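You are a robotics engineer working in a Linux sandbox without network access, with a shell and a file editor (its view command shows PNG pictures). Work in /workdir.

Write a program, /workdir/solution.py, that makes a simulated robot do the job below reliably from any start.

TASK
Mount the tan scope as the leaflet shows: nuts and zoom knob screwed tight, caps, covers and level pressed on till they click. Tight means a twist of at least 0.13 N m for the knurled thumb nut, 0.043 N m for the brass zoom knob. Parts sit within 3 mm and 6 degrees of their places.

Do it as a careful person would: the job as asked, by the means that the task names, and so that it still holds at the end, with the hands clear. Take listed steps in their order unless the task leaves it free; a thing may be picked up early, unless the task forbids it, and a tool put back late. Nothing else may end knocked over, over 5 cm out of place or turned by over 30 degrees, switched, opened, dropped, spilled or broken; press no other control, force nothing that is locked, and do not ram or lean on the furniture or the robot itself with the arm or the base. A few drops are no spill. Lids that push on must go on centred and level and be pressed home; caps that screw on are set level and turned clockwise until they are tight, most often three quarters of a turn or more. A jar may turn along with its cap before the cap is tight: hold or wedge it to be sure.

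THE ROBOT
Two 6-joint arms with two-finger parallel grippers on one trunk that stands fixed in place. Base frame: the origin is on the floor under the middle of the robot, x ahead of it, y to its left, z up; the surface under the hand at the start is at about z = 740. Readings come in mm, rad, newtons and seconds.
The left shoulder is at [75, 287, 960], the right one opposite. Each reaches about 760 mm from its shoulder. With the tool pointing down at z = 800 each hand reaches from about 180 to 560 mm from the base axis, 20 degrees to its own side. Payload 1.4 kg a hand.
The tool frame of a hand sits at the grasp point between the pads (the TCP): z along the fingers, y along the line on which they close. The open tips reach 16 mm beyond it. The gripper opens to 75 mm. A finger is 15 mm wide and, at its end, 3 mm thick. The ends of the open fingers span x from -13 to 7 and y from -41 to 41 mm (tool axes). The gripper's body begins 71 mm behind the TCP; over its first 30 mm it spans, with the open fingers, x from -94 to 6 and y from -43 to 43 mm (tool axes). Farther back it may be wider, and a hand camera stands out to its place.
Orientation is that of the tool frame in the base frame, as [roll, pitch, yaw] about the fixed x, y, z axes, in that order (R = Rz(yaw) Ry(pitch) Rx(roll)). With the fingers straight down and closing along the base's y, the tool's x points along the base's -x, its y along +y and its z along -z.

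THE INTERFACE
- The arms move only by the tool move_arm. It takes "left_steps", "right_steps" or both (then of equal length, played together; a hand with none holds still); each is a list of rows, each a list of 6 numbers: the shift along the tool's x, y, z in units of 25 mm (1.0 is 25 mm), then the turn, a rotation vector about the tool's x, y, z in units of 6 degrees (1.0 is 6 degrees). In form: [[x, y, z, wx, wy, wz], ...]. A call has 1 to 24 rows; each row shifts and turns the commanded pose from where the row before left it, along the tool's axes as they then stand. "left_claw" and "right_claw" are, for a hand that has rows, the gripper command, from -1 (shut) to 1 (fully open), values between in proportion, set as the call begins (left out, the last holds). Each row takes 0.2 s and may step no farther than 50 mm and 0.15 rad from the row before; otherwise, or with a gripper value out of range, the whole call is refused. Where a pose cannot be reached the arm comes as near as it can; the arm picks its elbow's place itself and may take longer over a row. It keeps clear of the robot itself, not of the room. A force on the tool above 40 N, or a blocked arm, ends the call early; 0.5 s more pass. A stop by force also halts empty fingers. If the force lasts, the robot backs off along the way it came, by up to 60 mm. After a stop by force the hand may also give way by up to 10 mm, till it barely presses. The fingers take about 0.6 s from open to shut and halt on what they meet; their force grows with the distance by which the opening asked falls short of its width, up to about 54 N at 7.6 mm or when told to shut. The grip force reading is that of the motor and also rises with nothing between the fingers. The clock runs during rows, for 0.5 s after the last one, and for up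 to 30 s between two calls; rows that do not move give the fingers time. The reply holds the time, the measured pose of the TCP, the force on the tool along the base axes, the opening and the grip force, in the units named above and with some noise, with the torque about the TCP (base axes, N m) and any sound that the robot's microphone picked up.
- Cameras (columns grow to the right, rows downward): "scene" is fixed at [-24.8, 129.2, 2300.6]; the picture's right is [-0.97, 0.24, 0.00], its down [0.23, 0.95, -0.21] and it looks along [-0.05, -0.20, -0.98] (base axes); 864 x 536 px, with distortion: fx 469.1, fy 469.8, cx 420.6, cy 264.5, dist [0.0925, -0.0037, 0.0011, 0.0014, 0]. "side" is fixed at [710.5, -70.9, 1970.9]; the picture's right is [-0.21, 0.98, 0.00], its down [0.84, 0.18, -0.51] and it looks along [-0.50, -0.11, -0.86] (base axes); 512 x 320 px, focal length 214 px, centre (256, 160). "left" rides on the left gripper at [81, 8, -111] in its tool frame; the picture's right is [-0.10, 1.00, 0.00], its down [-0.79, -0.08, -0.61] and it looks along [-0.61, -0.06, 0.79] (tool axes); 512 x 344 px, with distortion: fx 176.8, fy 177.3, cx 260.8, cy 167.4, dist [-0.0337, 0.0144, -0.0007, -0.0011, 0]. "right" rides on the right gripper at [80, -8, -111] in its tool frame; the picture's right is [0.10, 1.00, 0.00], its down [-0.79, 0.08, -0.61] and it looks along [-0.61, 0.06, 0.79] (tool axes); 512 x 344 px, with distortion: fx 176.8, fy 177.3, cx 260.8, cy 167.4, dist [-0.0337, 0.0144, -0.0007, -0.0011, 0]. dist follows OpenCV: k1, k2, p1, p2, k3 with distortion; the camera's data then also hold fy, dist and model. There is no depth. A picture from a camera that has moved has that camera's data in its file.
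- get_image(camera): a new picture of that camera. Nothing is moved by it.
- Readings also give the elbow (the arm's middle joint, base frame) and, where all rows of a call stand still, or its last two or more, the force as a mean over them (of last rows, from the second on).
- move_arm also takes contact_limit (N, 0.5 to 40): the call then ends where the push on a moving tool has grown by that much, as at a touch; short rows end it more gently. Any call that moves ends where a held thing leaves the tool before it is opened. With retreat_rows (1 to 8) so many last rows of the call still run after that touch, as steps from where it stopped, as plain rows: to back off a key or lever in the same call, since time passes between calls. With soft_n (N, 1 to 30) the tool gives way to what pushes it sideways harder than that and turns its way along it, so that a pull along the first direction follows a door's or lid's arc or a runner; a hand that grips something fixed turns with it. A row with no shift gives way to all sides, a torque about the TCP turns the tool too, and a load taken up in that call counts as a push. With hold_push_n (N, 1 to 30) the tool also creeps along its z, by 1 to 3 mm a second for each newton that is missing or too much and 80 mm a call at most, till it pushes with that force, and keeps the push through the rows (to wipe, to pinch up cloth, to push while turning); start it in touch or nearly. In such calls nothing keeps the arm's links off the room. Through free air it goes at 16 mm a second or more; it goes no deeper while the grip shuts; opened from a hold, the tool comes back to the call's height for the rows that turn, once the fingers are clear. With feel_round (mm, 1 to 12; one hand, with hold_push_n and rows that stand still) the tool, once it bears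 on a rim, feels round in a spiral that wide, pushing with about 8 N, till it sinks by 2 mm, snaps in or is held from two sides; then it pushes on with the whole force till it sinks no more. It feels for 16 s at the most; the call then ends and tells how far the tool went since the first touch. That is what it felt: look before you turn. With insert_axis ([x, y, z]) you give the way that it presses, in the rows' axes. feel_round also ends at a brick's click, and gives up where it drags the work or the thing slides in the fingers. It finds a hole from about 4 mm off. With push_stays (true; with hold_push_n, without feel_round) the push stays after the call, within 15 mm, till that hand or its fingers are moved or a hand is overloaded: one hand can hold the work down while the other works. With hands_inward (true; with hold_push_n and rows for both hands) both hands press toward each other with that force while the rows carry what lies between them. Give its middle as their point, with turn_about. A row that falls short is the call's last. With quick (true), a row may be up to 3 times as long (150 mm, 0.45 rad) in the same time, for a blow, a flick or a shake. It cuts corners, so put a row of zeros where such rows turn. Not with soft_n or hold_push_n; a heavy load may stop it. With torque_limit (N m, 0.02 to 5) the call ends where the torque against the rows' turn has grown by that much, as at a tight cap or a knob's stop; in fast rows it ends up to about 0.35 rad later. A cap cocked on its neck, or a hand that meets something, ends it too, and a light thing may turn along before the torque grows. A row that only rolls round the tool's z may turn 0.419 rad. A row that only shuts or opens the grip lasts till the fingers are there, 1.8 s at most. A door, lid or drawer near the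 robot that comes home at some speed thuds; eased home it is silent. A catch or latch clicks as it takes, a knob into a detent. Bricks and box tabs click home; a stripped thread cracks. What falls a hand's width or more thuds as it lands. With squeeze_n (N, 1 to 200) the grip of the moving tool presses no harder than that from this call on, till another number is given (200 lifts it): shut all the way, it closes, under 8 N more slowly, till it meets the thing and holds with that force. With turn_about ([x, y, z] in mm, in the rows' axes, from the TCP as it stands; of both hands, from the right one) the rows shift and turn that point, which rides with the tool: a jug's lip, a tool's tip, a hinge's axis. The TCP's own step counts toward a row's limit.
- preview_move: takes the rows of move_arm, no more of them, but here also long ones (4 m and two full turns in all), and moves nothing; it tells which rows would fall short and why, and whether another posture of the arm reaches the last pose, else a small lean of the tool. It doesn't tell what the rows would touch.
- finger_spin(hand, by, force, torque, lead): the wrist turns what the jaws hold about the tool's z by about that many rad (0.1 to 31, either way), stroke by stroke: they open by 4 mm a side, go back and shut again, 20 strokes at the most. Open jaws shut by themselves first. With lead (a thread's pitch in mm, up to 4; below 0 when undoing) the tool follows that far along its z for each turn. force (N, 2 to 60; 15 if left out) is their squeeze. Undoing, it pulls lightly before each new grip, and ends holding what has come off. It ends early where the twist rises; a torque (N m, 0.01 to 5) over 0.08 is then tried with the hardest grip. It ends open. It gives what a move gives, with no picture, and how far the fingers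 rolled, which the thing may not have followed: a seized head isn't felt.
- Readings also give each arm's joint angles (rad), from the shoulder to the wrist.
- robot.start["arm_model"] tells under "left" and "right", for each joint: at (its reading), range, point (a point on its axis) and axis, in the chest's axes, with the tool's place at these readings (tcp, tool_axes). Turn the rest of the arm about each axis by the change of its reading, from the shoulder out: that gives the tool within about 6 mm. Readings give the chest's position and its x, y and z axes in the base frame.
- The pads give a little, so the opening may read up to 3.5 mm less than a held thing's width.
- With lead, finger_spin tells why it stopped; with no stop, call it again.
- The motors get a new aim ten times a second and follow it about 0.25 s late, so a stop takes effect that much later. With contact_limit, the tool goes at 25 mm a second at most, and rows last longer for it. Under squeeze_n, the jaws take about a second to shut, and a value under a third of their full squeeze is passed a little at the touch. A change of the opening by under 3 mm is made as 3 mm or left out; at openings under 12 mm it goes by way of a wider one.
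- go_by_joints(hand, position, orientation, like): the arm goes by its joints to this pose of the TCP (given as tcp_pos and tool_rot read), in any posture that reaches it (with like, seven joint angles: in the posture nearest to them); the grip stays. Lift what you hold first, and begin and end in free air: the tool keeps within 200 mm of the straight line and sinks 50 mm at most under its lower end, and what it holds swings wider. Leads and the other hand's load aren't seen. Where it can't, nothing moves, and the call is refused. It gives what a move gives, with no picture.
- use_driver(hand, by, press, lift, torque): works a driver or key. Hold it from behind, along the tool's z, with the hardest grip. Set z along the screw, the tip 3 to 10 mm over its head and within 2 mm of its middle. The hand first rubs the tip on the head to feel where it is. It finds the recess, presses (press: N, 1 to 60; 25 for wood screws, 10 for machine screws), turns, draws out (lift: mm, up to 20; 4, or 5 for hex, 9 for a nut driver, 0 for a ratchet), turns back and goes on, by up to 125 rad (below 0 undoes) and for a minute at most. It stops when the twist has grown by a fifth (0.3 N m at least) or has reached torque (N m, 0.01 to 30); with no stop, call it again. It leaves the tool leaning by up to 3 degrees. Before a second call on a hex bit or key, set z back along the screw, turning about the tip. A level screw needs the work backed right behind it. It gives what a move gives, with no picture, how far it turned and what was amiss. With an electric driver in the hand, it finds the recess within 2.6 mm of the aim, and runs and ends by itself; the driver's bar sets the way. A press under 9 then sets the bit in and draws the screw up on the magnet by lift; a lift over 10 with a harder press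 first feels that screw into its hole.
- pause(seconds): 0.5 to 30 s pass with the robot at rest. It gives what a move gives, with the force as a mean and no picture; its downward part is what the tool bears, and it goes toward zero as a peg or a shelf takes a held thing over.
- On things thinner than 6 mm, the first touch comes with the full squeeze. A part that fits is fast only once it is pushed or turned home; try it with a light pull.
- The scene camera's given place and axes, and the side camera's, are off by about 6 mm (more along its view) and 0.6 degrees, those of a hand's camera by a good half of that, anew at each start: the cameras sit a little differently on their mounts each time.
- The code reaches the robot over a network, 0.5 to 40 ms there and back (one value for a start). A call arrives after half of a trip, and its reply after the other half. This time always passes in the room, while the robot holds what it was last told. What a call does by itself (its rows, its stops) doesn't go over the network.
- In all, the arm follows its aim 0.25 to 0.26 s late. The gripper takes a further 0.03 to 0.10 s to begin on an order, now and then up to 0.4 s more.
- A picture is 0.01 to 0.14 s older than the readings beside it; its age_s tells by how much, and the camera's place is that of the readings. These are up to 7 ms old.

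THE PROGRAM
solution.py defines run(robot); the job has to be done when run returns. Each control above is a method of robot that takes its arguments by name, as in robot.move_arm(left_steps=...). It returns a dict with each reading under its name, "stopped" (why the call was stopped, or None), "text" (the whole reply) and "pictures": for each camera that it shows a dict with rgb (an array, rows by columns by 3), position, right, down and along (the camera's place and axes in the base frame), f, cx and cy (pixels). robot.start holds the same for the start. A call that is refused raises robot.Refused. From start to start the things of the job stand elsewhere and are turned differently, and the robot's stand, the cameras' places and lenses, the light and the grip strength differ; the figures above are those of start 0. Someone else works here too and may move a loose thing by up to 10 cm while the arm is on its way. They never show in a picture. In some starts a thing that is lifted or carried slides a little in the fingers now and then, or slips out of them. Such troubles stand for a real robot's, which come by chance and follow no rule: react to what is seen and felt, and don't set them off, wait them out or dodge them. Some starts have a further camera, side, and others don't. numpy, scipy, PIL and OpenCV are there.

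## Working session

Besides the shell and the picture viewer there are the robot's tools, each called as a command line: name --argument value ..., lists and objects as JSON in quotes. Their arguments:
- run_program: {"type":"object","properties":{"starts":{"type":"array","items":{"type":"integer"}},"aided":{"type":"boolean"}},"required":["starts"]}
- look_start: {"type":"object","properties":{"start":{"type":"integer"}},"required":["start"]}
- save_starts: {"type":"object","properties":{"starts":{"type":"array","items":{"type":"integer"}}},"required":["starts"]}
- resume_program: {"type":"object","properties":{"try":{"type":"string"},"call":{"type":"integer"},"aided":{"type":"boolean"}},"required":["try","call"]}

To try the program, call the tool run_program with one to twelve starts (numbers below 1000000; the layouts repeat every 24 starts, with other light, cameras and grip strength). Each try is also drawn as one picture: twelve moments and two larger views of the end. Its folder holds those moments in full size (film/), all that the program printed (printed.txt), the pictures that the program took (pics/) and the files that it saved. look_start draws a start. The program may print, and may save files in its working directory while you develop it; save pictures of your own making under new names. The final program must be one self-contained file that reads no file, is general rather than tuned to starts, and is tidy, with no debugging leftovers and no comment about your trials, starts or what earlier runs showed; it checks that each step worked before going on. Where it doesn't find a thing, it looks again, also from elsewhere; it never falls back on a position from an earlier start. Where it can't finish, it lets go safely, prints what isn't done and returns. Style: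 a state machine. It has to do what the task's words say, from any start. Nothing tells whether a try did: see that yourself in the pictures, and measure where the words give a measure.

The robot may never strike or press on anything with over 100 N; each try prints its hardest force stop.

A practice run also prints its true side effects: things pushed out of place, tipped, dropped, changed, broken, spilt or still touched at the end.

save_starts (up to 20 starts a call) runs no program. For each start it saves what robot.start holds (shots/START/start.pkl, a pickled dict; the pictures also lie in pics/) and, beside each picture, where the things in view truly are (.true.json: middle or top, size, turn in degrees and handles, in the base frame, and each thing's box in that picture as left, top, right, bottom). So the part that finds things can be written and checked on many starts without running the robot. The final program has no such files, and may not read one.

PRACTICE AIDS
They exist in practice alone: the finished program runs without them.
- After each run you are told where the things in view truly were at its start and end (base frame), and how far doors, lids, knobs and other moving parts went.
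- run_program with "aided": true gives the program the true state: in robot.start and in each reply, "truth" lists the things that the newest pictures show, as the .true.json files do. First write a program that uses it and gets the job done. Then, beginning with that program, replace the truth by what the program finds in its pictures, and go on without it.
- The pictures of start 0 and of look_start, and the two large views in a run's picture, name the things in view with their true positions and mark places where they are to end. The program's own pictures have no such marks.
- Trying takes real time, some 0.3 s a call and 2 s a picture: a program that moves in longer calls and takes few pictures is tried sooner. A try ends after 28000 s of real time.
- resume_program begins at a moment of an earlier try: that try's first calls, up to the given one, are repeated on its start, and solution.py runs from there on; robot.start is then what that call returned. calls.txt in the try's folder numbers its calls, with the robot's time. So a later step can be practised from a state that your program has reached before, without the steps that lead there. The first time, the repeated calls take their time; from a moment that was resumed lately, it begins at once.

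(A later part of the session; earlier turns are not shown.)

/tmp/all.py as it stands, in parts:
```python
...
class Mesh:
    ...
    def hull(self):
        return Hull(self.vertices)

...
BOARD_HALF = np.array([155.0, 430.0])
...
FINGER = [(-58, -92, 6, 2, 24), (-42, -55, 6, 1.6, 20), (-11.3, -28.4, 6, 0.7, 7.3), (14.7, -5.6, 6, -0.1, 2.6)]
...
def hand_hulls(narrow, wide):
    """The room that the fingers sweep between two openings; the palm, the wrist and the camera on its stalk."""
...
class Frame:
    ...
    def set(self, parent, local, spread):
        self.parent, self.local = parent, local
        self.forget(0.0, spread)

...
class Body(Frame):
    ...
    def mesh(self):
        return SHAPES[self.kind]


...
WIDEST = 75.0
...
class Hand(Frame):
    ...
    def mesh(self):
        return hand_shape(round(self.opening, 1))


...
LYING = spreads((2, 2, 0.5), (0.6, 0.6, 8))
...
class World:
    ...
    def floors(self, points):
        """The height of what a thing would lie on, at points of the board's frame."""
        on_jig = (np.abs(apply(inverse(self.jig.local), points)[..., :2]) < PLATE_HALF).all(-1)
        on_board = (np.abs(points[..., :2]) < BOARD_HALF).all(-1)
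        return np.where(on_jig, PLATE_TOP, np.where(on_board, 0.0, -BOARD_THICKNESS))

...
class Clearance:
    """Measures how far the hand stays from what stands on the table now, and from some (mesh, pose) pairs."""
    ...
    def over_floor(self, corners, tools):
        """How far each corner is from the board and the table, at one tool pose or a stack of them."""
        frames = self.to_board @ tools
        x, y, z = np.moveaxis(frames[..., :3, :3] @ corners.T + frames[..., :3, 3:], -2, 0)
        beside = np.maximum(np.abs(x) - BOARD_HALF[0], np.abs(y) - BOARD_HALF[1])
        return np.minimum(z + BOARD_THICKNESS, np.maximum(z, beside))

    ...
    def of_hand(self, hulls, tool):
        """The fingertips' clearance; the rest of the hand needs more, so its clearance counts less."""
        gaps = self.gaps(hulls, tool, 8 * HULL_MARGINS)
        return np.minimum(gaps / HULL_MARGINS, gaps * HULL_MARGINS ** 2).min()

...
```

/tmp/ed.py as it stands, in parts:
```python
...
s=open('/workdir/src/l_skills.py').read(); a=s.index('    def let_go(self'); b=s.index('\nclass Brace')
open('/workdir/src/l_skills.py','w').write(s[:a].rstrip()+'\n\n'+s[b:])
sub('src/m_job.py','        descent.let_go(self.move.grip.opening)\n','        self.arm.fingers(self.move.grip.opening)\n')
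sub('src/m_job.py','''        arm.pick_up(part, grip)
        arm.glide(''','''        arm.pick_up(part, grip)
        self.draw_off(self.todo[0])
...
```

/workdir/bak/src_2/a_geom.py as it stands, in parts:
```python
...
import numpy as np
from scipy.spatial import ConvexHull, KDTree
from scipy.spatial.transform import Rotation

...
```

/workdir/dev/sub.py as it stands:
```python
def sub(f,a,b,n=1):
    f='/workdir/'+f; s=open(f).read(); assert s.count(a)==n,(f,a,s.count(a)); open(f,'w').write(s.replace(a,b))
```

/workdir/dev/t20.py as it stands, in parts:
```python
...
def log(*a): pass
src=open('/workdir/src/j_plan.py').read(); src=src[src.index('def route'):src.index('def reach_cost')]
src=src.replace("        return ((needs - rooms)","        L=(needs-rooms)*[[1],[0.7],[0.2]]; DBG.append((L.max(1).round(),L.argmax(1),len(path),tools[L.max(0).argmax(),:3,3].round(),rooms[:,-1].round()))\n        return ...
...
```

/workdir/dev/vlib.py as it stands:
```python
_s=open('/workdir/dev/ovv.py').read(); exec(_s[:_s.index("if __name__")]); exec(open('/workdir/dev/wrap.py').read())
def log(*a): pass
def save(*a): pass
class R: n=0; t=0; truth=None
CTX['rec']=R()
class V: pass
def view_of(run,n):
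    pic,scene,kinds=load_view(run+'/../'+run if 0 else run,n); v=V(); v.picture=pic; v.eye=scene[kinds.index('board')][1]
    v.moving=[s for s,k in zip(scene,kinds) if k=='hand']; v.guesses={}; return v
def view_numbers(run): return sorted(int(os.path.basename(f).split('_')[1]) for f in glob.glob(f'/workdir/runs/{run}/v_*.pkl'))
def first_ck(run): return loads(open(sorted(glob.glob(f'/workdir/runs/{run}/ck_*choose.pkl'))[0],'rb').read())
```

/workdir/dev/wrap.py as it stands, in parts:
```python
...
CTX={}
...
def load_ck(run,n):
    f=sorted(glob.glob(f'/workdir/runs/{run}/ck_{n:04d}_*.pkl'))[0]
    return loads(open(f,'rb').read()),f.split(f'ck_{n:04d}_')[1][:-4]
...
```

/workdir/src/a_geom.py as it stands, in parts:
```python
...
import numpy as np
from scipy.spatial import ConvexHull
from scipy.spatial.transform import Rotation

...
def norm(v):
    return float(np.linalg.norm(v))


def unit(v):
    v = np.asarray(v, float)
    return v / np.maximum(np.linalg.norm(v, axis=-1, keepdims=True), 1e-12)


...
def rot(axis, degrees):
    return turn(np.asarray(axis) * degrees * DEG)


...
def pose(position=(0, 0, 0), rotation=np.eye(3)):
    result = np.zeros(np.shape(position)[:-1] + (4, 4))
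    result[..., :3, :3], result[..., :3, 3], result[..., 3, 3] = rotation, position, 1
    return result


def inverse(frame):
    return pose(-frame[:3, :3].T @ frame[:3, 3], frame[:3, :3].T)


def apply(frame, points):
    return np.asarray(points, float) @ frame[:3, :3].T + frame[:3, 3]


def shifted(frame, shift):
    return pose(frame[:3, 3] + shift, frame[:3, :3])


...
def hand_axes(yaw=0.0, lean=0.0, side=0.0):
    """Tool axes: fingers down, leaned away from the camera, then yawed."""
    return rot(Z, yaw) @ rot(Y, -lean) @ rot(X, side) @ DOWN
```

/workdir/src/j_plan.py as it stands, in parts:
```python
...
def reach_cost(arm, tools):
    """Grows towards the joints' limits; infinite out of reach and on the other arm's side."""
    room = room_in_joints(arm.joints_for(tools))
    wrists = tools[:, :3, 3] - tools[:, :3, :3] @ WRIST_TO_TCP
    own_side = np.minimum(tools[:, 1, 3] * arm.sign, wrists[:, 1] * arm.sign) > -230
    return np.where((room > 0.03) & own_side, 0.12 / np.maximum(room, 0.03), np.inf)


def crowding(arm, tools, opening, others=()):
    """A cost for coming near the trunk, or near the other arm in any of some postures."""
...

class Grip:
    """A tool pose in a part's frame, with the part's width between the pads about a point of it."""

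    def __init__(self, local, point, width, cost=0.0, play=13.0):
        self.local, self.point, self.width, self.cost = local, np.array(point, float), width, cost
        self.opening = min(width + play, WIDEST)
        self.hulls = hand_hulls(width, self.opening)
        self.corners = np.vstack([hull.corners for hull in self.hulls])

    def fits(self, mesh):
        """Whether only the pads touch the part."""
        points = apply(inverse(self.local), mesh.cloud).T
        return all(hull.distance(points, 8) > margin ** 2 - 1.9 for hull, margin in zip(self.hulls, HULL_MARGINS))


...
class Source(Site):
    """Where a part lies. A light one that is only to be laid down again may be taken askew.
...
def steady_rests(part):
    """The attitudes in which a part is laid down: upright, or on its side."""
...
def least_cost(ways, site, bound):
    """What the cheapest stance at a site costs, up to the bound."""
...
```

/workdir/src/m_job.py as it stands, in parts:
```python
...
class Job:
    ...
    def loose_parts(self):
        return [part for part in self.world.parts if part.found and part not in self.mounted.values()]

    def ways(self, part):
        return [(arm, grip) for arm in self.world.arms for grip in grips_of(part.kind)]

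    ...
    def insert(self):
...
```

```bash
cd /workdir && c(){ sed -n "$2p" runs/030_start$1/log.txt | grep -v "stops so far\|judge\|held\|  look" | cut -c1-${3:-190}; }; n=$(grep -n "STATE choose small cap" runs/030_start105/log.txt | head -1 | cut -d: -f1); c 105 $n,1300 | grep -v "cmd.* f 0" | head -90
```

```text
STATE choose small cap call 961 t 1415 cpu 146
  plan small cap [-71. 282.  14.] left Site cost 12.5 (2.0 0.3 0.2) w 19.4 take z,x [-0.02 -0.16 -0.99] [-0.02 -0.99  0.16] leave [ 0.4   0.1  -0.91] [-0.89 -0.21 -0.41] 1.3s
STATE approach small cap call 961 t 1415 cpu 148
  confirm small cap True True  0.4s
STATE grasp small cap call 963 t 1420 cpu 148
   settle 0.7 in 1 trim [0.7 0.3 -0.3|0.1 -0.3 -0.2]
   settle 0.9 in 1 trim [-0.2 1.2 -0.1|-0.0 0.3 -0.3]
   fingers 968 0 -> 19.4 55.0
STATE set_aside small cap call 970 t 1426 cpu 148
   settle 0.4 in 1 trim [-0.0 0.5 0.6|0.4 -0.2 -0.3]
   settle 0.6 in 0 trim [-0.3 0.1 0.5|0.3 -0.1 -0.3]
   fingers 983 32.4 -> 32.3 0.2
  confirm small cap True True  0.4s
STATE choose small cap call 985 t 1440 cpu 150
  plan small cap [ 17. 271.  14.] left Seat cost 7.1 (1.6 1.0 4.6) w 28 take z,x [ 0.16 -0.39 -0.91] [-0.17  0.89 -0.42] leave [ 0.41 -0.01 -0.91] [-0.91  0.02 -0.41] 0.5s
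STATE approach small cap call 985 t 1440 cpu 150
  confirm small cap True True  0.6s
STATE grasp small cap call 987 t 1445 cpu 151
   settle 1.6 in 1 trim [0.6 -0.6 0.7|0.3 0.2 0.1]
   settle 0.4 in 4 trim [0.8 -0.3 1.7|-0.0 0.0 -0.1]
   fingers 995 0 -> 26.9 55.1
STATE carry small cap call 997 t 1453 cpu 151
STATE assist small cap call 999 t 1458 cpu 152
  brace_pose right (array([ 32., -60., 111.]), array([-0.2 ,  0.51, -0.84]), array([-0.66,  0.56,  0.5 ])) 0.1s
   settle 0.9 in 2 trim [-0.8 1.4 0.1|0.3 0.2 0.3]
   settle 1.4 in 2 trim [-2.2 0.5 -0.5|0.3 -0.0 0.0]
  braced [-1.2 0.5 -1.8|1.0 -0.3 0.0] F [ 3.5 -3.8 18.7]
STATE insert small cap call 1010 t 1470 cpu 153
   settle 10.2 in 4 trim [0.8 -0.3 1.7|-0.0 0.0 -0.1]
   settle 8.9 in 4 trim [0.8 -0.3 1.7|-0.0 0.0 -0.1]
   settle 8.6 in 4 trim [0.8 -0.3 1.7|-0.0 0.0 -0.1]
   settle 5.9 in 4 trim [0.8 -0.3 1.7|-0.0 0.0 -0.1]
   settle 5.7 in 5 trim [0.8 -0.3 1.7|-0.0 0.0 -0.1]
TROUBLE insert the small cap can't be brought over its place
STATE recover small cap call 1035 t 1488 cpu 155
STATE set_aside small cap call 1041 t 1497 cpu 155
   settle 0.7 in 4 trim [-0.4 1.5 -0.7|0.1 -0.2 -0.4]
   settle 0.9 in 5 trim [-1.4 -0.3 0.7|0.2 0.4 -0.2]
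   fingers 1063 41.0 -> 40.8 0.1
  confirm small cap True True  0.6s
STATE choose small cap call 1065 t 1519 cpu 157
  plan small cap [  1. 225.  14.] left Seat cost 11.3 (1.6 1.0 8.7) w 28 take z,x [ 0.17 -0.39 -0.91] [-0.19  0.89 -0.41] leave [ 0.41 -0.01 -0.91] [-0.91  0.02 -0.41] 1.3s
STATE approach small cap call 1065 t 1519 cpu 158
  confirm small cap True True  0.6s
STATE grasp small cap call 1067 t 1522 cpu 159
   settle 1.9 in 1 trim [-0.1 0.5 0.0|0.4 0.3 -0.0]
   settle 0.9 in 0 trim [0.3 0.2 0.1|0.1 0.0 -0.1]
   fingers 1071 0 -> 26.9 55.1
STATE carry small cap call 1073 t 1528 cpu 159
STATE assist small cap call 1075 t 1533 cpu 160
  brace_pose right (array([ 33., -58., 110.]), array([-0.25,  0.43, -0.87]), array([-0.43,  0.75,  0.5 ])) 0.1s
   settle 0.8 in 2 trim [0.0 0.7 -0.7|0.1 0.2 0.1]
   settle 0.2 in 2 trim [0.5 0.7 -0.5|0.0 0.2 0.3]
  braced [0.2 1.0 -1.2|0.6 0.6 0.1] F [ 1.2 -5.1 19.8]
STATE insert small cap call 1086 t 1545 cpu 161
   settle 1.8 in 4 trim [3.0 1.3 2.0|-0.5 0.2 0.1]
   settle 0.6 in 4 trim [3.9 1.6 3.7|-0.9 0.0 -0.0]
   cmd 1099 h 15.1 f 5 off [ 2.7 -2.8 10.3] rot [-1.  -1.8  0.7] F [-0.  1.  1.] 
TROUBLE insert the left arm has no room
STATE recover small cap call 1103 t 1559 cpu 162
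STATE set_aside small cap call 1109 t 1569 cpu 162
   settle 0.3 in 4 trim [-0.6 -0.4 -2.4|0.3 0.0 0.0]
   settle 0.5 in 0 trim [-0.1 -0.1 -2.4|0.3 0.1 -0.0]
   fingers 1126 41.0 -> 40.8 0.1
  confirm small cap True True  0.6s
STATE choose small cap call 1128 t 1587 cpu 164
  plan small cap [ -1. 226.  14.] left Seat cost 15.2 (1.0 1.7 12.5) w 28 take z,x [ 0.14 -0.31 -0.94] [ 0.2  -0.92  0.33] leave [ 0.32 -0.82 -0.47] [0.95 0.28 0.16] 1.9s
STATE approach small cap call 1128 t 1587 cpu 166
  confirm small cap True True  0.4s
STATE grasp small cap call 1131 t 1597 cpu 167
   settle 1.5 in 1 trim [0.5 -0.2 -0.3|-0.1 0.1 0.2]
   settle 0.6 in 0 trim [0.8 0.3 -0.6|-0.0 0.0 0.2]
   fingers 1135 0 -> 26.9 55.1
STATE carry small cap call 1137 t 1602 cpu 167
STATE assist small cap call 1140 t 1613 cpu 168
  brace_pose right (array([ 26., -54., 111.]), array([ 0.2 ,  0.17, -0.97]), array([-0.74, -0.62, -0.26])) 0.1s
   settle 1.3 in 1 trim [0.3 -1.2 1.0|0.3 -0.1 0.0]
   settle 1.1 in 1 trim [0.6 -1.0 2.2|0.3 0.3 0.2]
  braced [-1.2 -0.1 -0.4|0.2 0.7 0.2] F [-2.3 -2.7 21.2]
STATE insert small cap call 1149 t 1624 cpu 169
   settle 1.0 in 2 trim [0.0 -0.5 0.0|-0.1 0.1 0.1]
   settle 0.9 in 5 trim [-0.8 0.9 0.1|0.2 -0.1 -0.1]
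   ! 1167 left  ['heard: snap']
```

```bash
cd /workdir && sed -n 40,109p src/a_geom.py; grep -n "class Hull" -A42 src/b_mesh.py; grep -n "class Mesh" -A62 src/b_mesh.py | sed -n 1,75p; grep -n "def hand_axes" -A8 src/*.py
```

```text
def spun(axis, angles):
    """Rotation matrices about an axis, for one angle or a stack of them."""
    cross = np.array([(0, -axis[2], axis[1]), (axis[2], 0, -axis[0]), (-axis[1], axis[0], 0)])
    angles = np.asarray(angles)[..., None, None]
    return np.eye(3) + np.sin(angles) * cross + (1 - np.cos(angles)) * (cross @ cross)


def pose(position=(0, 0, 0), rotation=np.eye(3)):
    result = np.zeros(np.shape(position)[:-1] + (4, 4))
    result[..., :3, :3], result[..., :3, 3], result[..., 3, 3] = rotation, position, 1
    return result


def inverse(frame):
    return pose(-frame[:3, :3].T @ frame[:3, 3], frame[:3, :3].T)


def apply(frame, points):
    return np.asarray(points, float) @ frame[:3, :3].T + frame[:3, 3]


def shifted(frame, shift):
    return pose(frame[:3, 3] + shift, frame[:3, :3])


def nudged(frame, twist):
    """The frame shifted and turned about its own origin, along the outer axes."""
    return pose(frame[:3, 3] + twist[:3], turn(twist[3:]) @ frame[:3, :3])


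def twist_between(start, end):
    return np.r_[end[:3, 3] - start[:3, 3], rotvec(end[:3, :3] @ start[:3, :3].T)]


def spreads(shift, degrees):
    """Standard deviations of a twist."""
    return np.r_[np.broadcast_to(shift, 3), np.broadcast_to(degrees, 3) * DEG]


def travel_between(starts, end):
    """How far poses are apart, a turn counted at a hand's length; the first may be a stack."""
    return (np.linalg.norm(starts[..., :3, 3] - end[:3, 3], axis=-1)
            + 150 * np.linalg.norm(starts[..., :3, :3] - end[:3, :3], axis=(-1, -2)) / math.sqrt(2))


def gap_to_line(points, start, end):
    """The distances of points from the straight stretch between two others; all may be stacks."""
    along = np.clip(((points - start) * (end - start)).sum(-1) / ((end - start) ** 2).sum(-1), 0, 1)
    return np.linalg.norm(points - start - along[..., None] * (end - start), axis=-1)


def angle_between(a, b):
    return math.degrees(math.acos(np.clip(unit(a) @ unit(b), -1, 1)))


def align(a, b):
    """Smallest rotation that takes direction a to direction b."""
    axis = np.cross(unit(a), unit(b))
    if norm(axis) < 1e-9:
        axis = np.cross(a, X if abs(unit(a)[0]) < 0.9 else Y)
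    return rot(unit(axis), angle_between(a, b))


def hand_axes(yaw=0.0, lean=0.0, side=0.0):
    """Tool axes: fingers down, leaned away from the camera, then yawed."""
    return rot(Z, yaw) @ rot(Y, -lean) @ rot(X, side) @ DOWN


203:class Hull:
204-    """A convex piece for clearance checks."""
205-
206-    def __init__(self, points):
207-        hull = ConvexHull(points)
208-        self.corners = hull.points[hull.vertices]
209-        self.planes = np.unique(hull.equations.round(5), axis=0)
210-        self.low, self.high = self.corners.min(0), self.corners.max(0)
211-
212-    def gaps(self, points):
213-        """A lower bound of the distance of each point, a column each; below zero inside."""
214-        return (self.planes[:, :3] @ points + self.planes[:, 3:]).max(0)
215-
216-    def distance(self, points, limit):
217-        """The gap to the nearest point, up to the limit."""
218-        return self.gaps(within(points, self.low - limit, self.high + limit)).min(initial=limit)
219-
220-
221-def within(points, low, high):
222-    """Those of the points, a column each, that lie in a box."""
223-    return points.compress(((points > low[:, None]) & (points < high[:, None])).all(0), 1)
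224-
225-
226-def box_corners(xs, ys, zs):
227-    return np.array(list(itertools.product(xs, ys, zs)), float)
228-
229-
119:class Mesh:
120-    """Several solids as one shape, with the edges that can show in a picture."""
121-
122-    def __init__(self, solids, folds=1, swell=0.25, cup=False):
123-        """folds: in how many equal ways it can be turned about z; swell: by how many pixels its
124-        outline may seem too wide or too narrow; cup: its outline is the same upside down."""
125-        self.spins = np.array([pose(rotation=rot(Z, 360 * k / folds)) for k in range(folds)])
126-        self.round, self.swell, self.cup = folds > 2, swell, cup
127-        starts = np.cumsum([0] + [len(solid.vertices) for solid in solids])
128-        self.vertices = np.vstack([solid.vertices for solid in solids])
129-        self.faces = np.vstack([solid.faces + start for solid, start in zip(solids, starts)])
130-        self.materials = np.concatenate([solid.materials for solid in solids])
131-        quiet = np.concatenate([[solid.quiet] * len(solid.faces) for solid in solids])
132-        corners = self.vertices[self.faces]
133-        self.normals = unit(np.cross(corners[:, 1] - corners[:, 0], corners[:, 2] - corners[:, 0]))
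134-        self.centre = (self.vertices.min(0) + self.vertices.max(0)) / 2
135-        self.radius = np.linalg.norm(self.vertices - self.centre, axis=1).max()
136-        sides = {}
137-        for index in np.flatnonzero(~quiet):
138-            a, b, c = self.faces[index]
139-            for edge in ((a, b), (b, c), (c, a)):
140-                sides.setdefault((min(edge), max(edge)), []).append(index)
141-        table = np.array([edge + tuple(pair) for edge, pair in sides.items() if len(pair) == 2],
142-                         int).reshape(-1, 4)
143-        bend = (self.normals[table[:, 2]] * self.normals[table[:, 3]]).sum(1)
144-        painted = self.materials[table[:, 2]] != self.materials[table[:, 3]]
145-        keep = painted | (bend < 0.9999)
146-        self.edges, self.edge_faces = table[keep, :2], table[keep, 2:]
147-        self.sharp = (painted | (bend < math.cos(40 * DEG)))[keep]
148-
149-    def nearest_spin(self, frame, model):
150-        """Of the frames in which the mesh looks the same, the one turned least from the model."""
151-        if self.round:
152-            return pose(frame[:3, 3], align(model[:3, 2], frame[:3, 2]) @ model[:3, :3])
153-        return max(frame @ self.spins, key=lambda spun: (spun[:3, :3] * model[:3, :3]).sum())
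154-
155-    def turn_between(self, frame, model):
156-        return norm(twist_between(self.nearest_spin(frame, model), model)[3:]) / DEG
157-
158-    @functools.cached_property
159-    def hull(self):
160-        return Hull(self.vertices)
161-
162-    @functools.cached_property
163-    def colours(self):
164-        """The materials that cover a good part of it."""
165-        corners = self.vertices[self.faces]
166-        areas = np.linalg.norm(np.cross(corners[:, 1] - corners[:, 0], corners[:, 2] - corners[:, 0]), axis=1)
167-        return np.flatnonzero(np.bincount(self.materials, areas) > 0.16 * areas.sum())
168-
169-    @functools.cached_property
170-    def cloud(self):
171-        """Points all over the surface, about 3 mm apart."""
172-        corners = self.vertices[self.faces]
173-        longest = np.linalg.norm(corners - np.roll(corners, 1, 1), axis=2).max(1)
174-        points = [self.vertices]
175-        for triangle, count in zip(corners, np.ceil(longest / 2.5).astype(int)):
176-            a, b = np.triu_indices(count + 1)
177-            points.append(np.c_[a, b - a, count - b] @ triangle / count)
178-        points = np.vstack(points)
179-        return points[np.unique(np.rint(points / 3), axis=0, return_index=True)[1]]
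180-
181-    @functools.cached_property
src/a_geom.py:105:def hand_axes(yaw=0.0, lean=0.0, side=0.0):
src/a_geom.py-106-    """Tool axes: fingers down, leaned away from the camera, then yawed."""
src/a_geom.py-107-    return rot(Z, yaw) @ rot(Y, -lean) @ rot(X, side) @ DOWN
src/a_geom.py-108-
src/a_geom.py-109-
```

```bash
cd /workdir && python3 - <<'E'
import sys; sys.path.insert(0,'dev')
from sub import sub
sub('src/a_geom.py','from scipy.spatial import ConvexHull\n','from scipy.spatial import ConvexHull, KDTree\n')
sub('src/j_plan.py','''class Grip:
''','''SHOVE_AXES = np.array([hand_axes(*angles) for angles in np.mgrid[-120:121:30, -45:46:15, -60:61:10].reshape(3, -1).T])


def slides(world, part, clearance):
    """Level shifts that take a part past the things and leave it on the board, each with the room it has there."""
    things, plan = KDTree(clearance.things), KDTree(clearance.things[:, :2])
    points = apply(part.pose, part.mesh.cloud)
    least = min(things.query(points)[0].min(), 4) - 1
    for yaw, length in itertools.product(range(0, 360, 20), (60, 35)):
        shift = length * rot(Z, yaw) @ X
        passing = points + np.linspace(0, 1, 13)[:, None, None] * shift
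        on_board = (np.abs(apply(clearance.to_board, points + shift)[:, :2]) < BOARD_HALF).all()
        if on_board and things.query(passing, distance_upper_bound=5)[0].min() > least:
            yield shift, min(plan.query(passing[-1, :, :2])[0].mean(), 35)


class Shove:
    """One fingertip comes down behind a part and pushes it along; the poses are in the board's frame."""

    def __init__(self, world, arm, opening, tool, shift):
        self.arm, self.opening = arm, opening
        self.tools = inverse(world.board.pose) @ self.passages(tool, shift)
        self.shift = shift @ world.board.pose[:3, :3]

    @staticmethod
    def passages(tools, shift):
        ends = tools + pose(shift) - pose()
        far, near = pose((0, 0, -70)), pose((0, 0, -18))
        return np.array([tools @ far, tools @ near, tools, (tools + ends) / 2, ends, ends @ far])


def plan_shove(world, part):
    """The best way to push a part out of a corner where no grip can get at it, or None."""
    around, beyond = Clearance(world), Clearance(world, [part])
    points = apply(part.pose, part.mesh.cloud)
    foot, options = np.r_[points[:, :2].mean(0), points[:, 2].min() + 3.5], []
    for (shift, room), opening, behind in itertools.product(slides(world, part, beyond), (0, WIDEST), (6, 11)):
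        way, offsets = unit(shift), points - foot
        rear = (offsets @ way)[np.abs(offsets @ np.cross(way, Z)) < 8].min() - behind
        sides = -np.sign(SHOVE_AXES[:, 2, 1])
        tips = pose(np.outer(sides, Y) * (opening / 2 + 1.3) + FINGER[-1][0] * Z)
        reach = (SHOVE_AXES @ tips[:, :3, 3:])[..., 0] - 6 * np.abs(SHOVE_AXES[:, 2, :1]) * Z
        tools = pose(foot + rear * way - reach, SHOVE_AXES)
        tools = tools[beyond.over_floor(np.vstack([hull.corners for hull in hand_hulls(opening, opening)]), tools).min(1) > 2]
        poses = Shove.passages(tools, shift)
        for arm in world.arms:
            costs = reach_cost(arm, poses.reshape(-1, 4, 4)).reshape(len(poses), -1).max(0)
            costs += (35 - room) / 3 + 2 * tools[:, 2, 2] + 2 + opening / 40 + (11 - behind) / 3
            options += [(cost, arm, opening, tool, shift) for cost, tool in zip(costs, tools) if cost < 20]
    for _, arm, opening, tool, shift in sorted(options, key=lambda option: option[0])[:30000]:
        hulls, poses = hand_hulls(opening, opening), Shove.passages(tool, shift)
        if (all(clearance.of_hand(hulls, poses[index]) > 2
                for index, clearance in ((2, around), (4, beyond), (3, beyond), (1, around), (0, around), (5, beyond)))
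                and crowding(arm, poses, opening).max() < 2):
            return Shove(world, arm, opening, tool, shift)
    return None


class Grip:
''')
E
cat > dev/t40.py <<'E'
# t40.py RUN N KIND COUNT: cornered places and shoves out of them
exec(open('/workdir/dev/vlib.py').read())
j,_=load_ck(sys.argv[1],int(sys.argv[2])); CTX['job']=j; w=j.world; kind=sys.argv[3]
for a in w.arms: a.mishaps.clear()
part=next(p for p in j.loose_parts() if p.kind==kind); C=Clearance(w,[part]); rng=np.random.default_rng(1)
tree=KDTree(apply(C.to_board,C.things)); n=0; ok=0
rest=steady_rests(part)[0]
def cost(): return least_cost(j.ways(part),Source(C,part,askew=True),30)
while n<int(sys.argv[4]):
    xy=rng.uniform((-35,110),(35,165))*(1,rng.choice((-1,1))); yaw=rng.uniform(0,360)
    L=pose((*xy,0),rot(Z,yaw))@pose(-apply(rest,part.mesh.centre)*(1,1,0))@rest
    pts=apply(L,part.mesh.cloud); gap=tree.query(pts)[0].min()
    if gap<3 or (w.floors(pts)>0).any(): continue
    part.set(w.board,L,LYING)
    if cost()<29: continue
    n+=1; out='%s y%d g%d'%(xy.round(),yaw,gap)
    for k in range(3):
        t=time.process_time(); s=plan_shove(w,part); out+=' %.0fs'%(time.process_time()-t)
        if not s: out+=' NONE'; break
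        part.set(w.board,shifted(w.on_board(part),s.shift*(1-5/norm(s.shift))),LYING); c=cost()
        out+=' -> %s op%d z%s sh%s c%.0f'%(s.arm.side[0],s.opening,s.tools[2][:3,2].round(1),s.shift[:2].round(),c)
        if c<29: ok+=1; break
    print(out)
print(kind,ok,'of',n)
E
cat dev/ovv.py | head -5; dev/mk.sh dev/wrap.py; export OMP_NUM_THREADS=1; (timeout 500 python3 dev/t40.py 030_start102 625 nut 16 > /tmp/a.txt 2>&1) & (timeout 500 python3 dev/t40.py 030_start102 625 level 12 >/tmp/b.txt 2>&1); wait; cat /tmp/a.txt /tmp/b.txt
```

```text
# overlay viewer: ovv.py RUN n[,n..] [kind-to-zoom] [half] [scale]
exec(open('/workdir/dev/all.py').read())
def load_view(run,n):
    d=f'/workdir/runs/{run}'; f=glob.glob(f'{d}/v_{n:04d}_*.pkl')[0]; side=f[:-4].split('_')[-1]
    bodies,openings,gain=loads(open(f,'rb').read())
[ -13. -133.] y297 g16 11s NONE
[  -6. -140.] y271 g15 10s -> r op75 z[ 0.2  0.9 -0.4] sh[33. 13.] c30 11s NONE
[   3. -128.] y283 g12 10s NONE
[-14. 135.] y145 g20 1s -> r op0 z[ 0.6  0.1 -0.8] sh[ 9. 59.] c4
[ -21. -124.] y270 g8 8s NONE
[ -15. -137.] y346 g15 10s NONE
[ 16. 140.] y99 g21 7s -> l op75 z[ 0.2 -0.7 -0.7] sh[ 57. -19.] c13
[  9. 153.] y220 g18 3s -> l op75 z[ 0.8 -0.1 -0.6] sh[ 9. 59.] c3
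[   7. -124.] y183 g9 10s NONE
[  1. 151.] y53 g19 3s -> l op75 z[ 0.1 -0.6 -0.8] sh[-57.  19.] c3
[ -24. -137.] y152 g18 9s NONE
[ -9. 127.] y248 g10 14s NONE
[-22. 132.] y94 g16 5s -> l op0 z[ 0.5 -0.5 -0.7] sh[28. 53.] c2
[  -6. -116.] y227 g5 11s NONE
[ 26. 145.] y291 g24 7s -> l op75 z[ 0.2 -0.7 -0.7] sh[ 27. -22.] c15
[-11. 140.] y358 g18 1s -> r op0 z[ 0.7  0.  -0.8] sh[ 9. 59.] c2
nut 7 of 16
[   1. -162.] y341 g15 1s -> r op0 z[ 0.2  0.5 -0.9] sh[60.  2.] c1
[ -13. -133.] y297 g15 10s NONE
[  -6. -140.] y271 g15 11s NONE
[   3. -128.] y283 g11 11s NONE
[ -21. -124.] y270 g9 9s NONE
[ -15. -137.] y346 g15 11s NONE
[ 16. 140.] y99 g19 12s NONE
[ -24. -163.] y41 g8 7s -> r op0 z[-0.   0.5 -0.9] sh[ 5. 35.] c30 9s NONE
[  9. 153.] y220 g16 5s -> l op75 z[-0.3 -0.8 -0.5] sh[-57.  19.] c1
[   7. -124.] y183 g15 11s NONE
[  1. 151.] y53 g8 7s -> l op75 z[ 0.5 -0.5 -0.7] sh[56. 22.] c1
[ 22. 148.] y68 g20 4s -> l op0 z[-0.1 -0.5 -0.9] sh[ 27. -22.] c12
level 4 of 12
```

```bash
cd /workdir && cat > dev/t41.py <<'E'
# t41.py RUN N : where can a fingertip get to under the scope?
exec(open('/workdir/dev/vlib.py').read())
j,_=load_ck(sys.argv[1],int(sys.argv[2])); CTX['job']=j; w=j.world; opening=float(sys.argv[3])
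part=next(p for p in j.loose_parts() if p.kind=='nut'); C=Clearance(w,[part])
A=np.array([hand_axes(*a) for a in np.mgrid[-180:180:15,-50:51:10,-70:71:10].reshape(3,-1).T])
sides=-np.sign(A[:,2,1]); tips=np.outer(sides,Y)*(opening/2+1.3)+14.7*Z
reach=(A@tips[:,:,None])[...,0]-6*np.abs(A[:,2,:1])*Z
hulls=hand_hulls(opening,opening); cs=np.vstack([h.corners for h in hulls])
for y in (-115,-130,-145,-160,115,135,155):
    row=''
    for x in range(-30,31,10):
        tools=pose(apply(w.board.pose,(x,y,3.5))-reach,A); tools=tools[C.over_floor(cs,tools).min(1)>2]
        rc=np.min([np.maximum(reach_cost(a,tools),reach_cost(a,tools@pose((0,0,-70)))) for a in w.arms],0); tools=tools[rc<5]
        g=[t for t in tools if C.of_hand(hulls,t)>2]
        near=sum(t[0,2]>0 for t in g)
        row+=' %4d/%-4d'%(near,len(g)-near)
    print(y,row)
E
export OMP_NUM_THREADS=1; (timeout 500 python3 dev/t41.py 030_start102 625 0 > /tmp/a.txt 2>&1) & (timeout 500 python3 dev/t41.py 030_start102 625 75 >/tmp/b.txt 2>&1); wait; cat /tmp/a.txt; echo; cat /tmp/b.txt
```

```text
-115     7/0       2/0       0/0       0/0       0/0       0/0       0/4   
-130     2/0       0/0       0/0       0/0       0/0       0/0       0/5   
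-145     0/0       0/0       0/0       0/0       0/0       0/0       1/15  
-160     3/12     19/10     17/8      12/6      13/15     16/24     24/44  
115   135/0      50/0       6/0       0/0       0/0       0/0       0/1   
135   175/0      68/0      11/0       0/0       0/0       0/0       0/2   
155   231/5     112/2      38/1       6/1       4/6       5/14     13/20  

-115     1/0       1/0       1/0       0/0       0/0       0/0       0/5   
-130     1/0       0/0       1/0       2/0       0/0       0/0       0/5   
-145     6/4       5/2       3/1       2/1       5/7       5/5      12/21  
-160    32/12     32/6      29/6      32/10     30/20     36/17     47/31  
115    50/0      24/0      23/0      15/0       4/0       0/0       0/0   
135   137/0     111/2      84/2      60/3      17/3       0/10      2/13  
155   252/13    204/18    159/19    119/20     72/26     39/38     34/35  
```

```bash
cd /workdir && sed -i "s/C=Clearance(w,\[part\])/C=Clearance(w,[part,w.part('big cover')])/; s/for y in (-115,-130,-145,-160,115,135,155)/for y in (-108,-115,-130,-145,-160)/" dev/t41.py; export OMP_NUM_THREADS=1; (timeout 500 python3 dev/t41.py 030_start102 625 0 > /tmp/a.txt 2>&1) & (timeout 500 python3 dev/t41.py 030_start102 625 75 >/tmp/b.txt 2>&1); wait; cat /tmp/a.txt; echo; cat /tmp/b.txt; cat src/e_kinematics.py | sed -n 1,105p
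```

```text
-108     6/0       0/0       0/0       0/0       0/0       0/0       0/4   
-115    40/0       9/0       2/0       0/0       0/0       0/0       0/4   
-130    54/0      12/0       0/0       0/0       0/0       0/0       0/5   
-145    75/0      20/0       0/0       0/0       0/0       0/0       1/15  
-160   140/14     66/10     29/8      15/6      16/15     18/24     26/44  

-108    10/0       3/0       0/0       0/0       0/0       0/0       0/1   
-115    14/0       7/0       9/0       4/0       2/0       0/0       0/5   
-130    27/0       9/0      14/0      12/0       3/0       0/0       0/5   
-145    78/5      49/2      31/1      22/2      10/7       5/9      12/24  
-160   159/25    116/20     85/21     66/23     48/32     45/31     51/44  
# ---------------------------------------------------------------------------
# Kinematics of one arm: swing, shoulder, elbow, wrist pitch, wrist lean, roll
# ---------------------------------------------------------------------------

SHOULDER = {"left": np.array([60.0, 300.0, 960.0]), "right": np.array([60.0, -300.0, 960.0])}
HIP, UPPER_ARM, FOREARM, WRIST_LINK = 20.0, 264.0, np.array([245.0, 0.0, 60.0]), 74.0
WRIST_TO_TCP = np.array([44.0, 0.0, 166.3])
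CHEST_CORNER = np.array([166.0, 880.0])  # x of its front and z of its top
LOWEST = np.array([-1.7, -1.53, 0.3, -1.53, -1.53, -2.05])
HIGHEST = np.array([1.7, 2.05, 3.05, 1.53, 1.53, 2.05])
STIFFNESS = 1000 * np.array([290.0, 290.0, 200.0, 16.0, 15.0, 8.0])  # N mm for each radian


def joints_from_reading(side, angles):
    sign = 1 if side == "right" else -1
    return np.array([sign * angles[0], angles[1], angles[3], angles[4],
                     sign * (math.pi / 2 - angles[5]), -sign * angles[6]])


def chain(side, joints):
    """The tool's pose, and a point on each joint's axis with that axis; the joints may be a stack."""
    angles = np.moveaxis(joints, -1, 0)
    swing = spun(Z, angles[0])
    shoulder = SHOULDER[side] + swing[..., 0] * HIP
    elbow = shoulder + (swing @ spun(Y, angles[1]))[..., 2] * UPPER_ARM
    knuckle = elbow + swing @ spun(Y, angles[1] + angles[2] - math.pi / 2) @ FOREARM
    pitched = swing @ spun(Y, angles[1:4].sum(0) - math.pi)
    wrist = knuckle - pitched[..., 2] * WRIST_LINK
    leaned = pitched @ spun(X, angles[4])
    axes = leaned @ spun(Z, angles[5]) @ DOWN
    return (pose(wrist + axes @ WRIST_TO_TCP, axes),
            np.stack([shoulder - swing[..., 0] * HIP, shoulder, elbow, knuckle, wrist, wrist], -2),
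            np.stack([swing[..., 2]] + [swing[..., 1]] * 3 + [pitched[..., 0], leaned[..., 2]], -2))


def forward(side, joints):
    return chain(side, joints)[0]


def solve(side, tools):
    """Joints for one tool pose or a stack of them; past full stretch the elbow goes beyond its limit."""
    axes = tools[..., :3, :3]
    wrist = tools[..., :3, 3] - axes @ WRIST_TO_TCP - SHOULDER[side]
    swing = np.arctan2(wrist[..., 1], wrist[..., 0])
    level = axes @ DOWN
    cos, sin = np.cos(swing)[..., None], np.sin(swing)[..., None]
    ahead = cos * level[..., 0, :] + sin * level[..., 1, :]
    aside = cos * level[..., 1, :] - sin * level[..., 0, :]
    pitch = np.arctan2(ahead[..., 2], level[..., 2, 2])
    out = np.hypot(wrist[..., 0], wrist[..., 1]) - HIP + WRIST_LINK * np.sin(pitch)
    up = wrist[..., 2] + WRIST_LINK * np.cos(pitch)
    forearm = norm(FOREARM)
    fold = (out ** 2 + up ** 2 - UPPER_ARM ** 2 - forearm ** 2) / (2 * UPPER_ARM * forearm)
    bend = np.arccos(np.clip(fold, -1, 1))
    shoulder = np.arctan2(out, up) - np.arctan2(forearm * np.sin(bend), UPPER_ARM + forearm * np.cos(bend))
    elbow = bend + math.atan2(FOREARM[2], FOREARM[0])
    return np.stack([swing, shoulder, elbow - np.maximum(fold - 1, 0), pitch + math.pi - shoulder - elbow,
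                     -np.arcsin(np.clip(aside[..., 2], -1, 1)), np.arctan2(aside[..., 0], aside[..., 1])], -1)


def room_in_joints(joints):
    """Distance to the nearest joint limit; a nearly straight elbow counts as one."""
    room = np.minimum(joints - LOWEST, HIGHEST - joints)
    room[..., 2] = np.minimum(room[..., 2], (joints[..., 2] - LOWEST[2] - 0.1) / 3)
    return room.min(-1)


class Balls:
    """An arm as a cluster of balls, at one set of joint angles or a stack of them."""

    HAND_RADII, LINK_RADII = np.array([18, 18, 52, 52, 42, 28]), np.array([54, 54, 54, 50, 45, 45, 45])

    def __init__(self, side, joints, opening):
        tool, points, _ = chain(side, joints)
        hand = np.array([(-15, opening / 2, -10, 1), (-15, -opening / 2, -10, 1), (-44, 14, -92, 1), (-44, -14, -92, 1),
                         (-44, 0, -166, 1), (72, 0, -132, 1)])
        self.hand = hand @ tool[..., :3, :].swapaxes(-1, -2)
        self.shoulder, self.elbow, knuckle = (points[..., k:k + 1, :] for k in (1, 2, 3))
        self.links = np.concatenate([self.shoulder + (self.elbow - self.shoulder) * k / 4 for k in (1, 2, 3, 4)]
                                    + [self.elbow + (knuckle - self.elbow) * k / 3 for k in (1, 2, 3)], -2)

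    def room_at_trunk(self):
        """How far the hand is from the chest and from its own upper arm."""
        beyond = self.hand[..., ::2] - CHEST_CORNER
        chest = np.linalg.norm(np.maximum(beyond, 0), axis=-1) + np.minimum(beyond.max(-1), 0)
        upper_arm = gap_to_line(self.hand, self.shoulder, self.elbow) - self.LINK_RADII[0]
        return (np.minimum(chest, upper_arm) - self.HAND_RADII).min(-1)

    def room_beside(self, other):
        mine, theirs = (np.concatenate([balls.hand, balls.links], -2) for balls in (self, other))
        radii = np.r_[self.HAND_RADII, self.LINK_RADII]
        return (np.linalg.norm(mine[..., None, :] - theirs, axis=-1) - radii[:, None] - radii).min((-1, -2))


def gravity_torques(tool, points, axes, load):
    """N m on each joint from the links' weight and a load (kg) at the fingers."""
    masses = [(1, 1.47, points[1:3].mean(0)), (2, 0.98, points[2:4].mean(0)), (3, 0.87, points[4]),
              (5, 0.7, apply(tool, (-41, 0, -91))), (5, load, tool[:3, 3])]
    torques = np.zeros(6)
    for last, mass, centre in masses:
        moments = (np.cross(centre - points, -Z) * axes).sum(1)
        torques[:last + 1] += 9.81e-3 * mass * moments[:last + 1]
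    return torques
```

```bash
cd /workdir && python3 - <<'E'
import sys; sys.path.insert(0,'dev')
from sub import sub
sub('src/j_plan.py','np.mgrid[-120:121:30, -45:46:15, -60:61:10]','np.mgrid[-150:151:15, -50:51:10, -70:71:10]')
sub('src/j_plan.py','[:30000]','[:100000]')
sub('dev/t40.py',"part=next(p","w.part('big cover').found=False\npart=next(p")
E
cat dev/all.py | head -3; ls -l dev/all.py; export OMP_NUM_THREADS=1; cat src/?_*.py dev/harness.py > dev/all.py; (timeout 560 python3 -u dev/t40.py 030_start102 625 nut 16 > /tmp/a.txt 2>&1) & (timeout 560 python3 -u dev/t40.py 030_start102 625 level 12 >/tmp/b.txt 2>&1); wait; cat /tmp/a.txt /tmp/b.txt
```

```text
import glob
for _f in sorted(glob.glob('/workdir/src/['+__import__('os').environ.get('SRC','a-z')+']_*.py'))+['/workdir/dev/harness.py']: exec(compile(open(_f).read(),_f,'exec'))
-rw-r--r-- 1 agent agent 179 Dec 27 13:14 dev/all.py
[ -13. -133.] y297 g16 34s NONE
[  -6. -140.] y271 g15 34s -> r op75 z[ 0.2  0.9 -0.4] sh[33. 13.] c30 39s NONE
[   3. -128.] y283 g12 33s NONE
[-14. 135.] y145 g20 5s -> r op0 z[ 0.5 -0.1 -0.8] sh[ 9. 59.] c4
[ -21. -124.] y270 g8 16s -> r op0 z[ 0.7  0.  -0.8] sh[ 18. -30.] c18
[ -15. -137.] y346 g15 31s NONE
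[ 16. 140.] y99 g21 12s -> l op75 z[ 0.5 -0.8 -0.4] sh[45. 40.] c2
[  9. 153.] y220 g18 10s -> r op75 z[ 0.7  0.1 -0.7] sh[ 9. 59.] c3
[   7. -124.] y183 g9 33s NONE
[  1. 151.] y53 g19 11s -> l op75 z[ 0.1 -0.6 -0.8] sh[-57.  19.] c3
[ -24. -137.] y152 g18 8s -> r op75 z[ 0.7  0.2 -0.6] sh[ -9. -59.] c3
[ -9. 127.] y248 g10 42s -> r op75 z[ 0.6  0.2 -0.8] sh[35.  1.] c30 46s NONE
[-22. 132.] y94 g16 13s -> r op75 z[ 0.5 -0.1 -0.8] sh[-12.  59.] c2
[  -6. -116.] y227 g5 33s NONE
[ 26. 145.] y291 g24 18s -> l op75 z[ 0.3 -0.6 -0.7] sh[ 33. -11.] c8
[-11. 140.] y358 g18 4s -> r op0 z[ 0.7  0.  -0.8] sh[ 9. 59.] c2
nut 9 of 16
[   1. -162.] y341 g15 3s -> r op0 z[ 0.2  0.3 -0.9] sh[60.  2.] c1
[ -13. -133.] y297 g15 32s NONE
[  -6. -140.] y271 g15 39s NONE
[   3. -128.] y283 g11 34s NONE
[ -21. -124.] y270 g9 28s NONE
[ -15. -137.] y346 g15 32s -> r op75 z[ 0.2  0.9 -0.5] sh[33. 13.] c30 36s NONE
[ 16. 140.] y99 g19 45s -> l op75 z[-0.3 -0.7 -0.7] sh[-27.  22.] c30 11s -> l op0 z[ 0.4 -0.5 -0.7] sh[45. 40.] c1
[  9. 153.] y220 g16 11s -> l op75 z[-0.3 -0.4 -0.9] sh[-47.  37.] c1
[   7. -124.] y183 g15 36s NONE
[  1. 151.] y53 g8 9s -> l op75 z[-0.3 -0.4 -0.9] sh[-47.  37.] c1
[ 22. 148.] y68 g20 3s -> l op0 z[-0.1 -0.5 -0.9] sh[-32.  51.] c1
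[ 21. 121.] y29 g7 34s NONE
level 5 of 12
```

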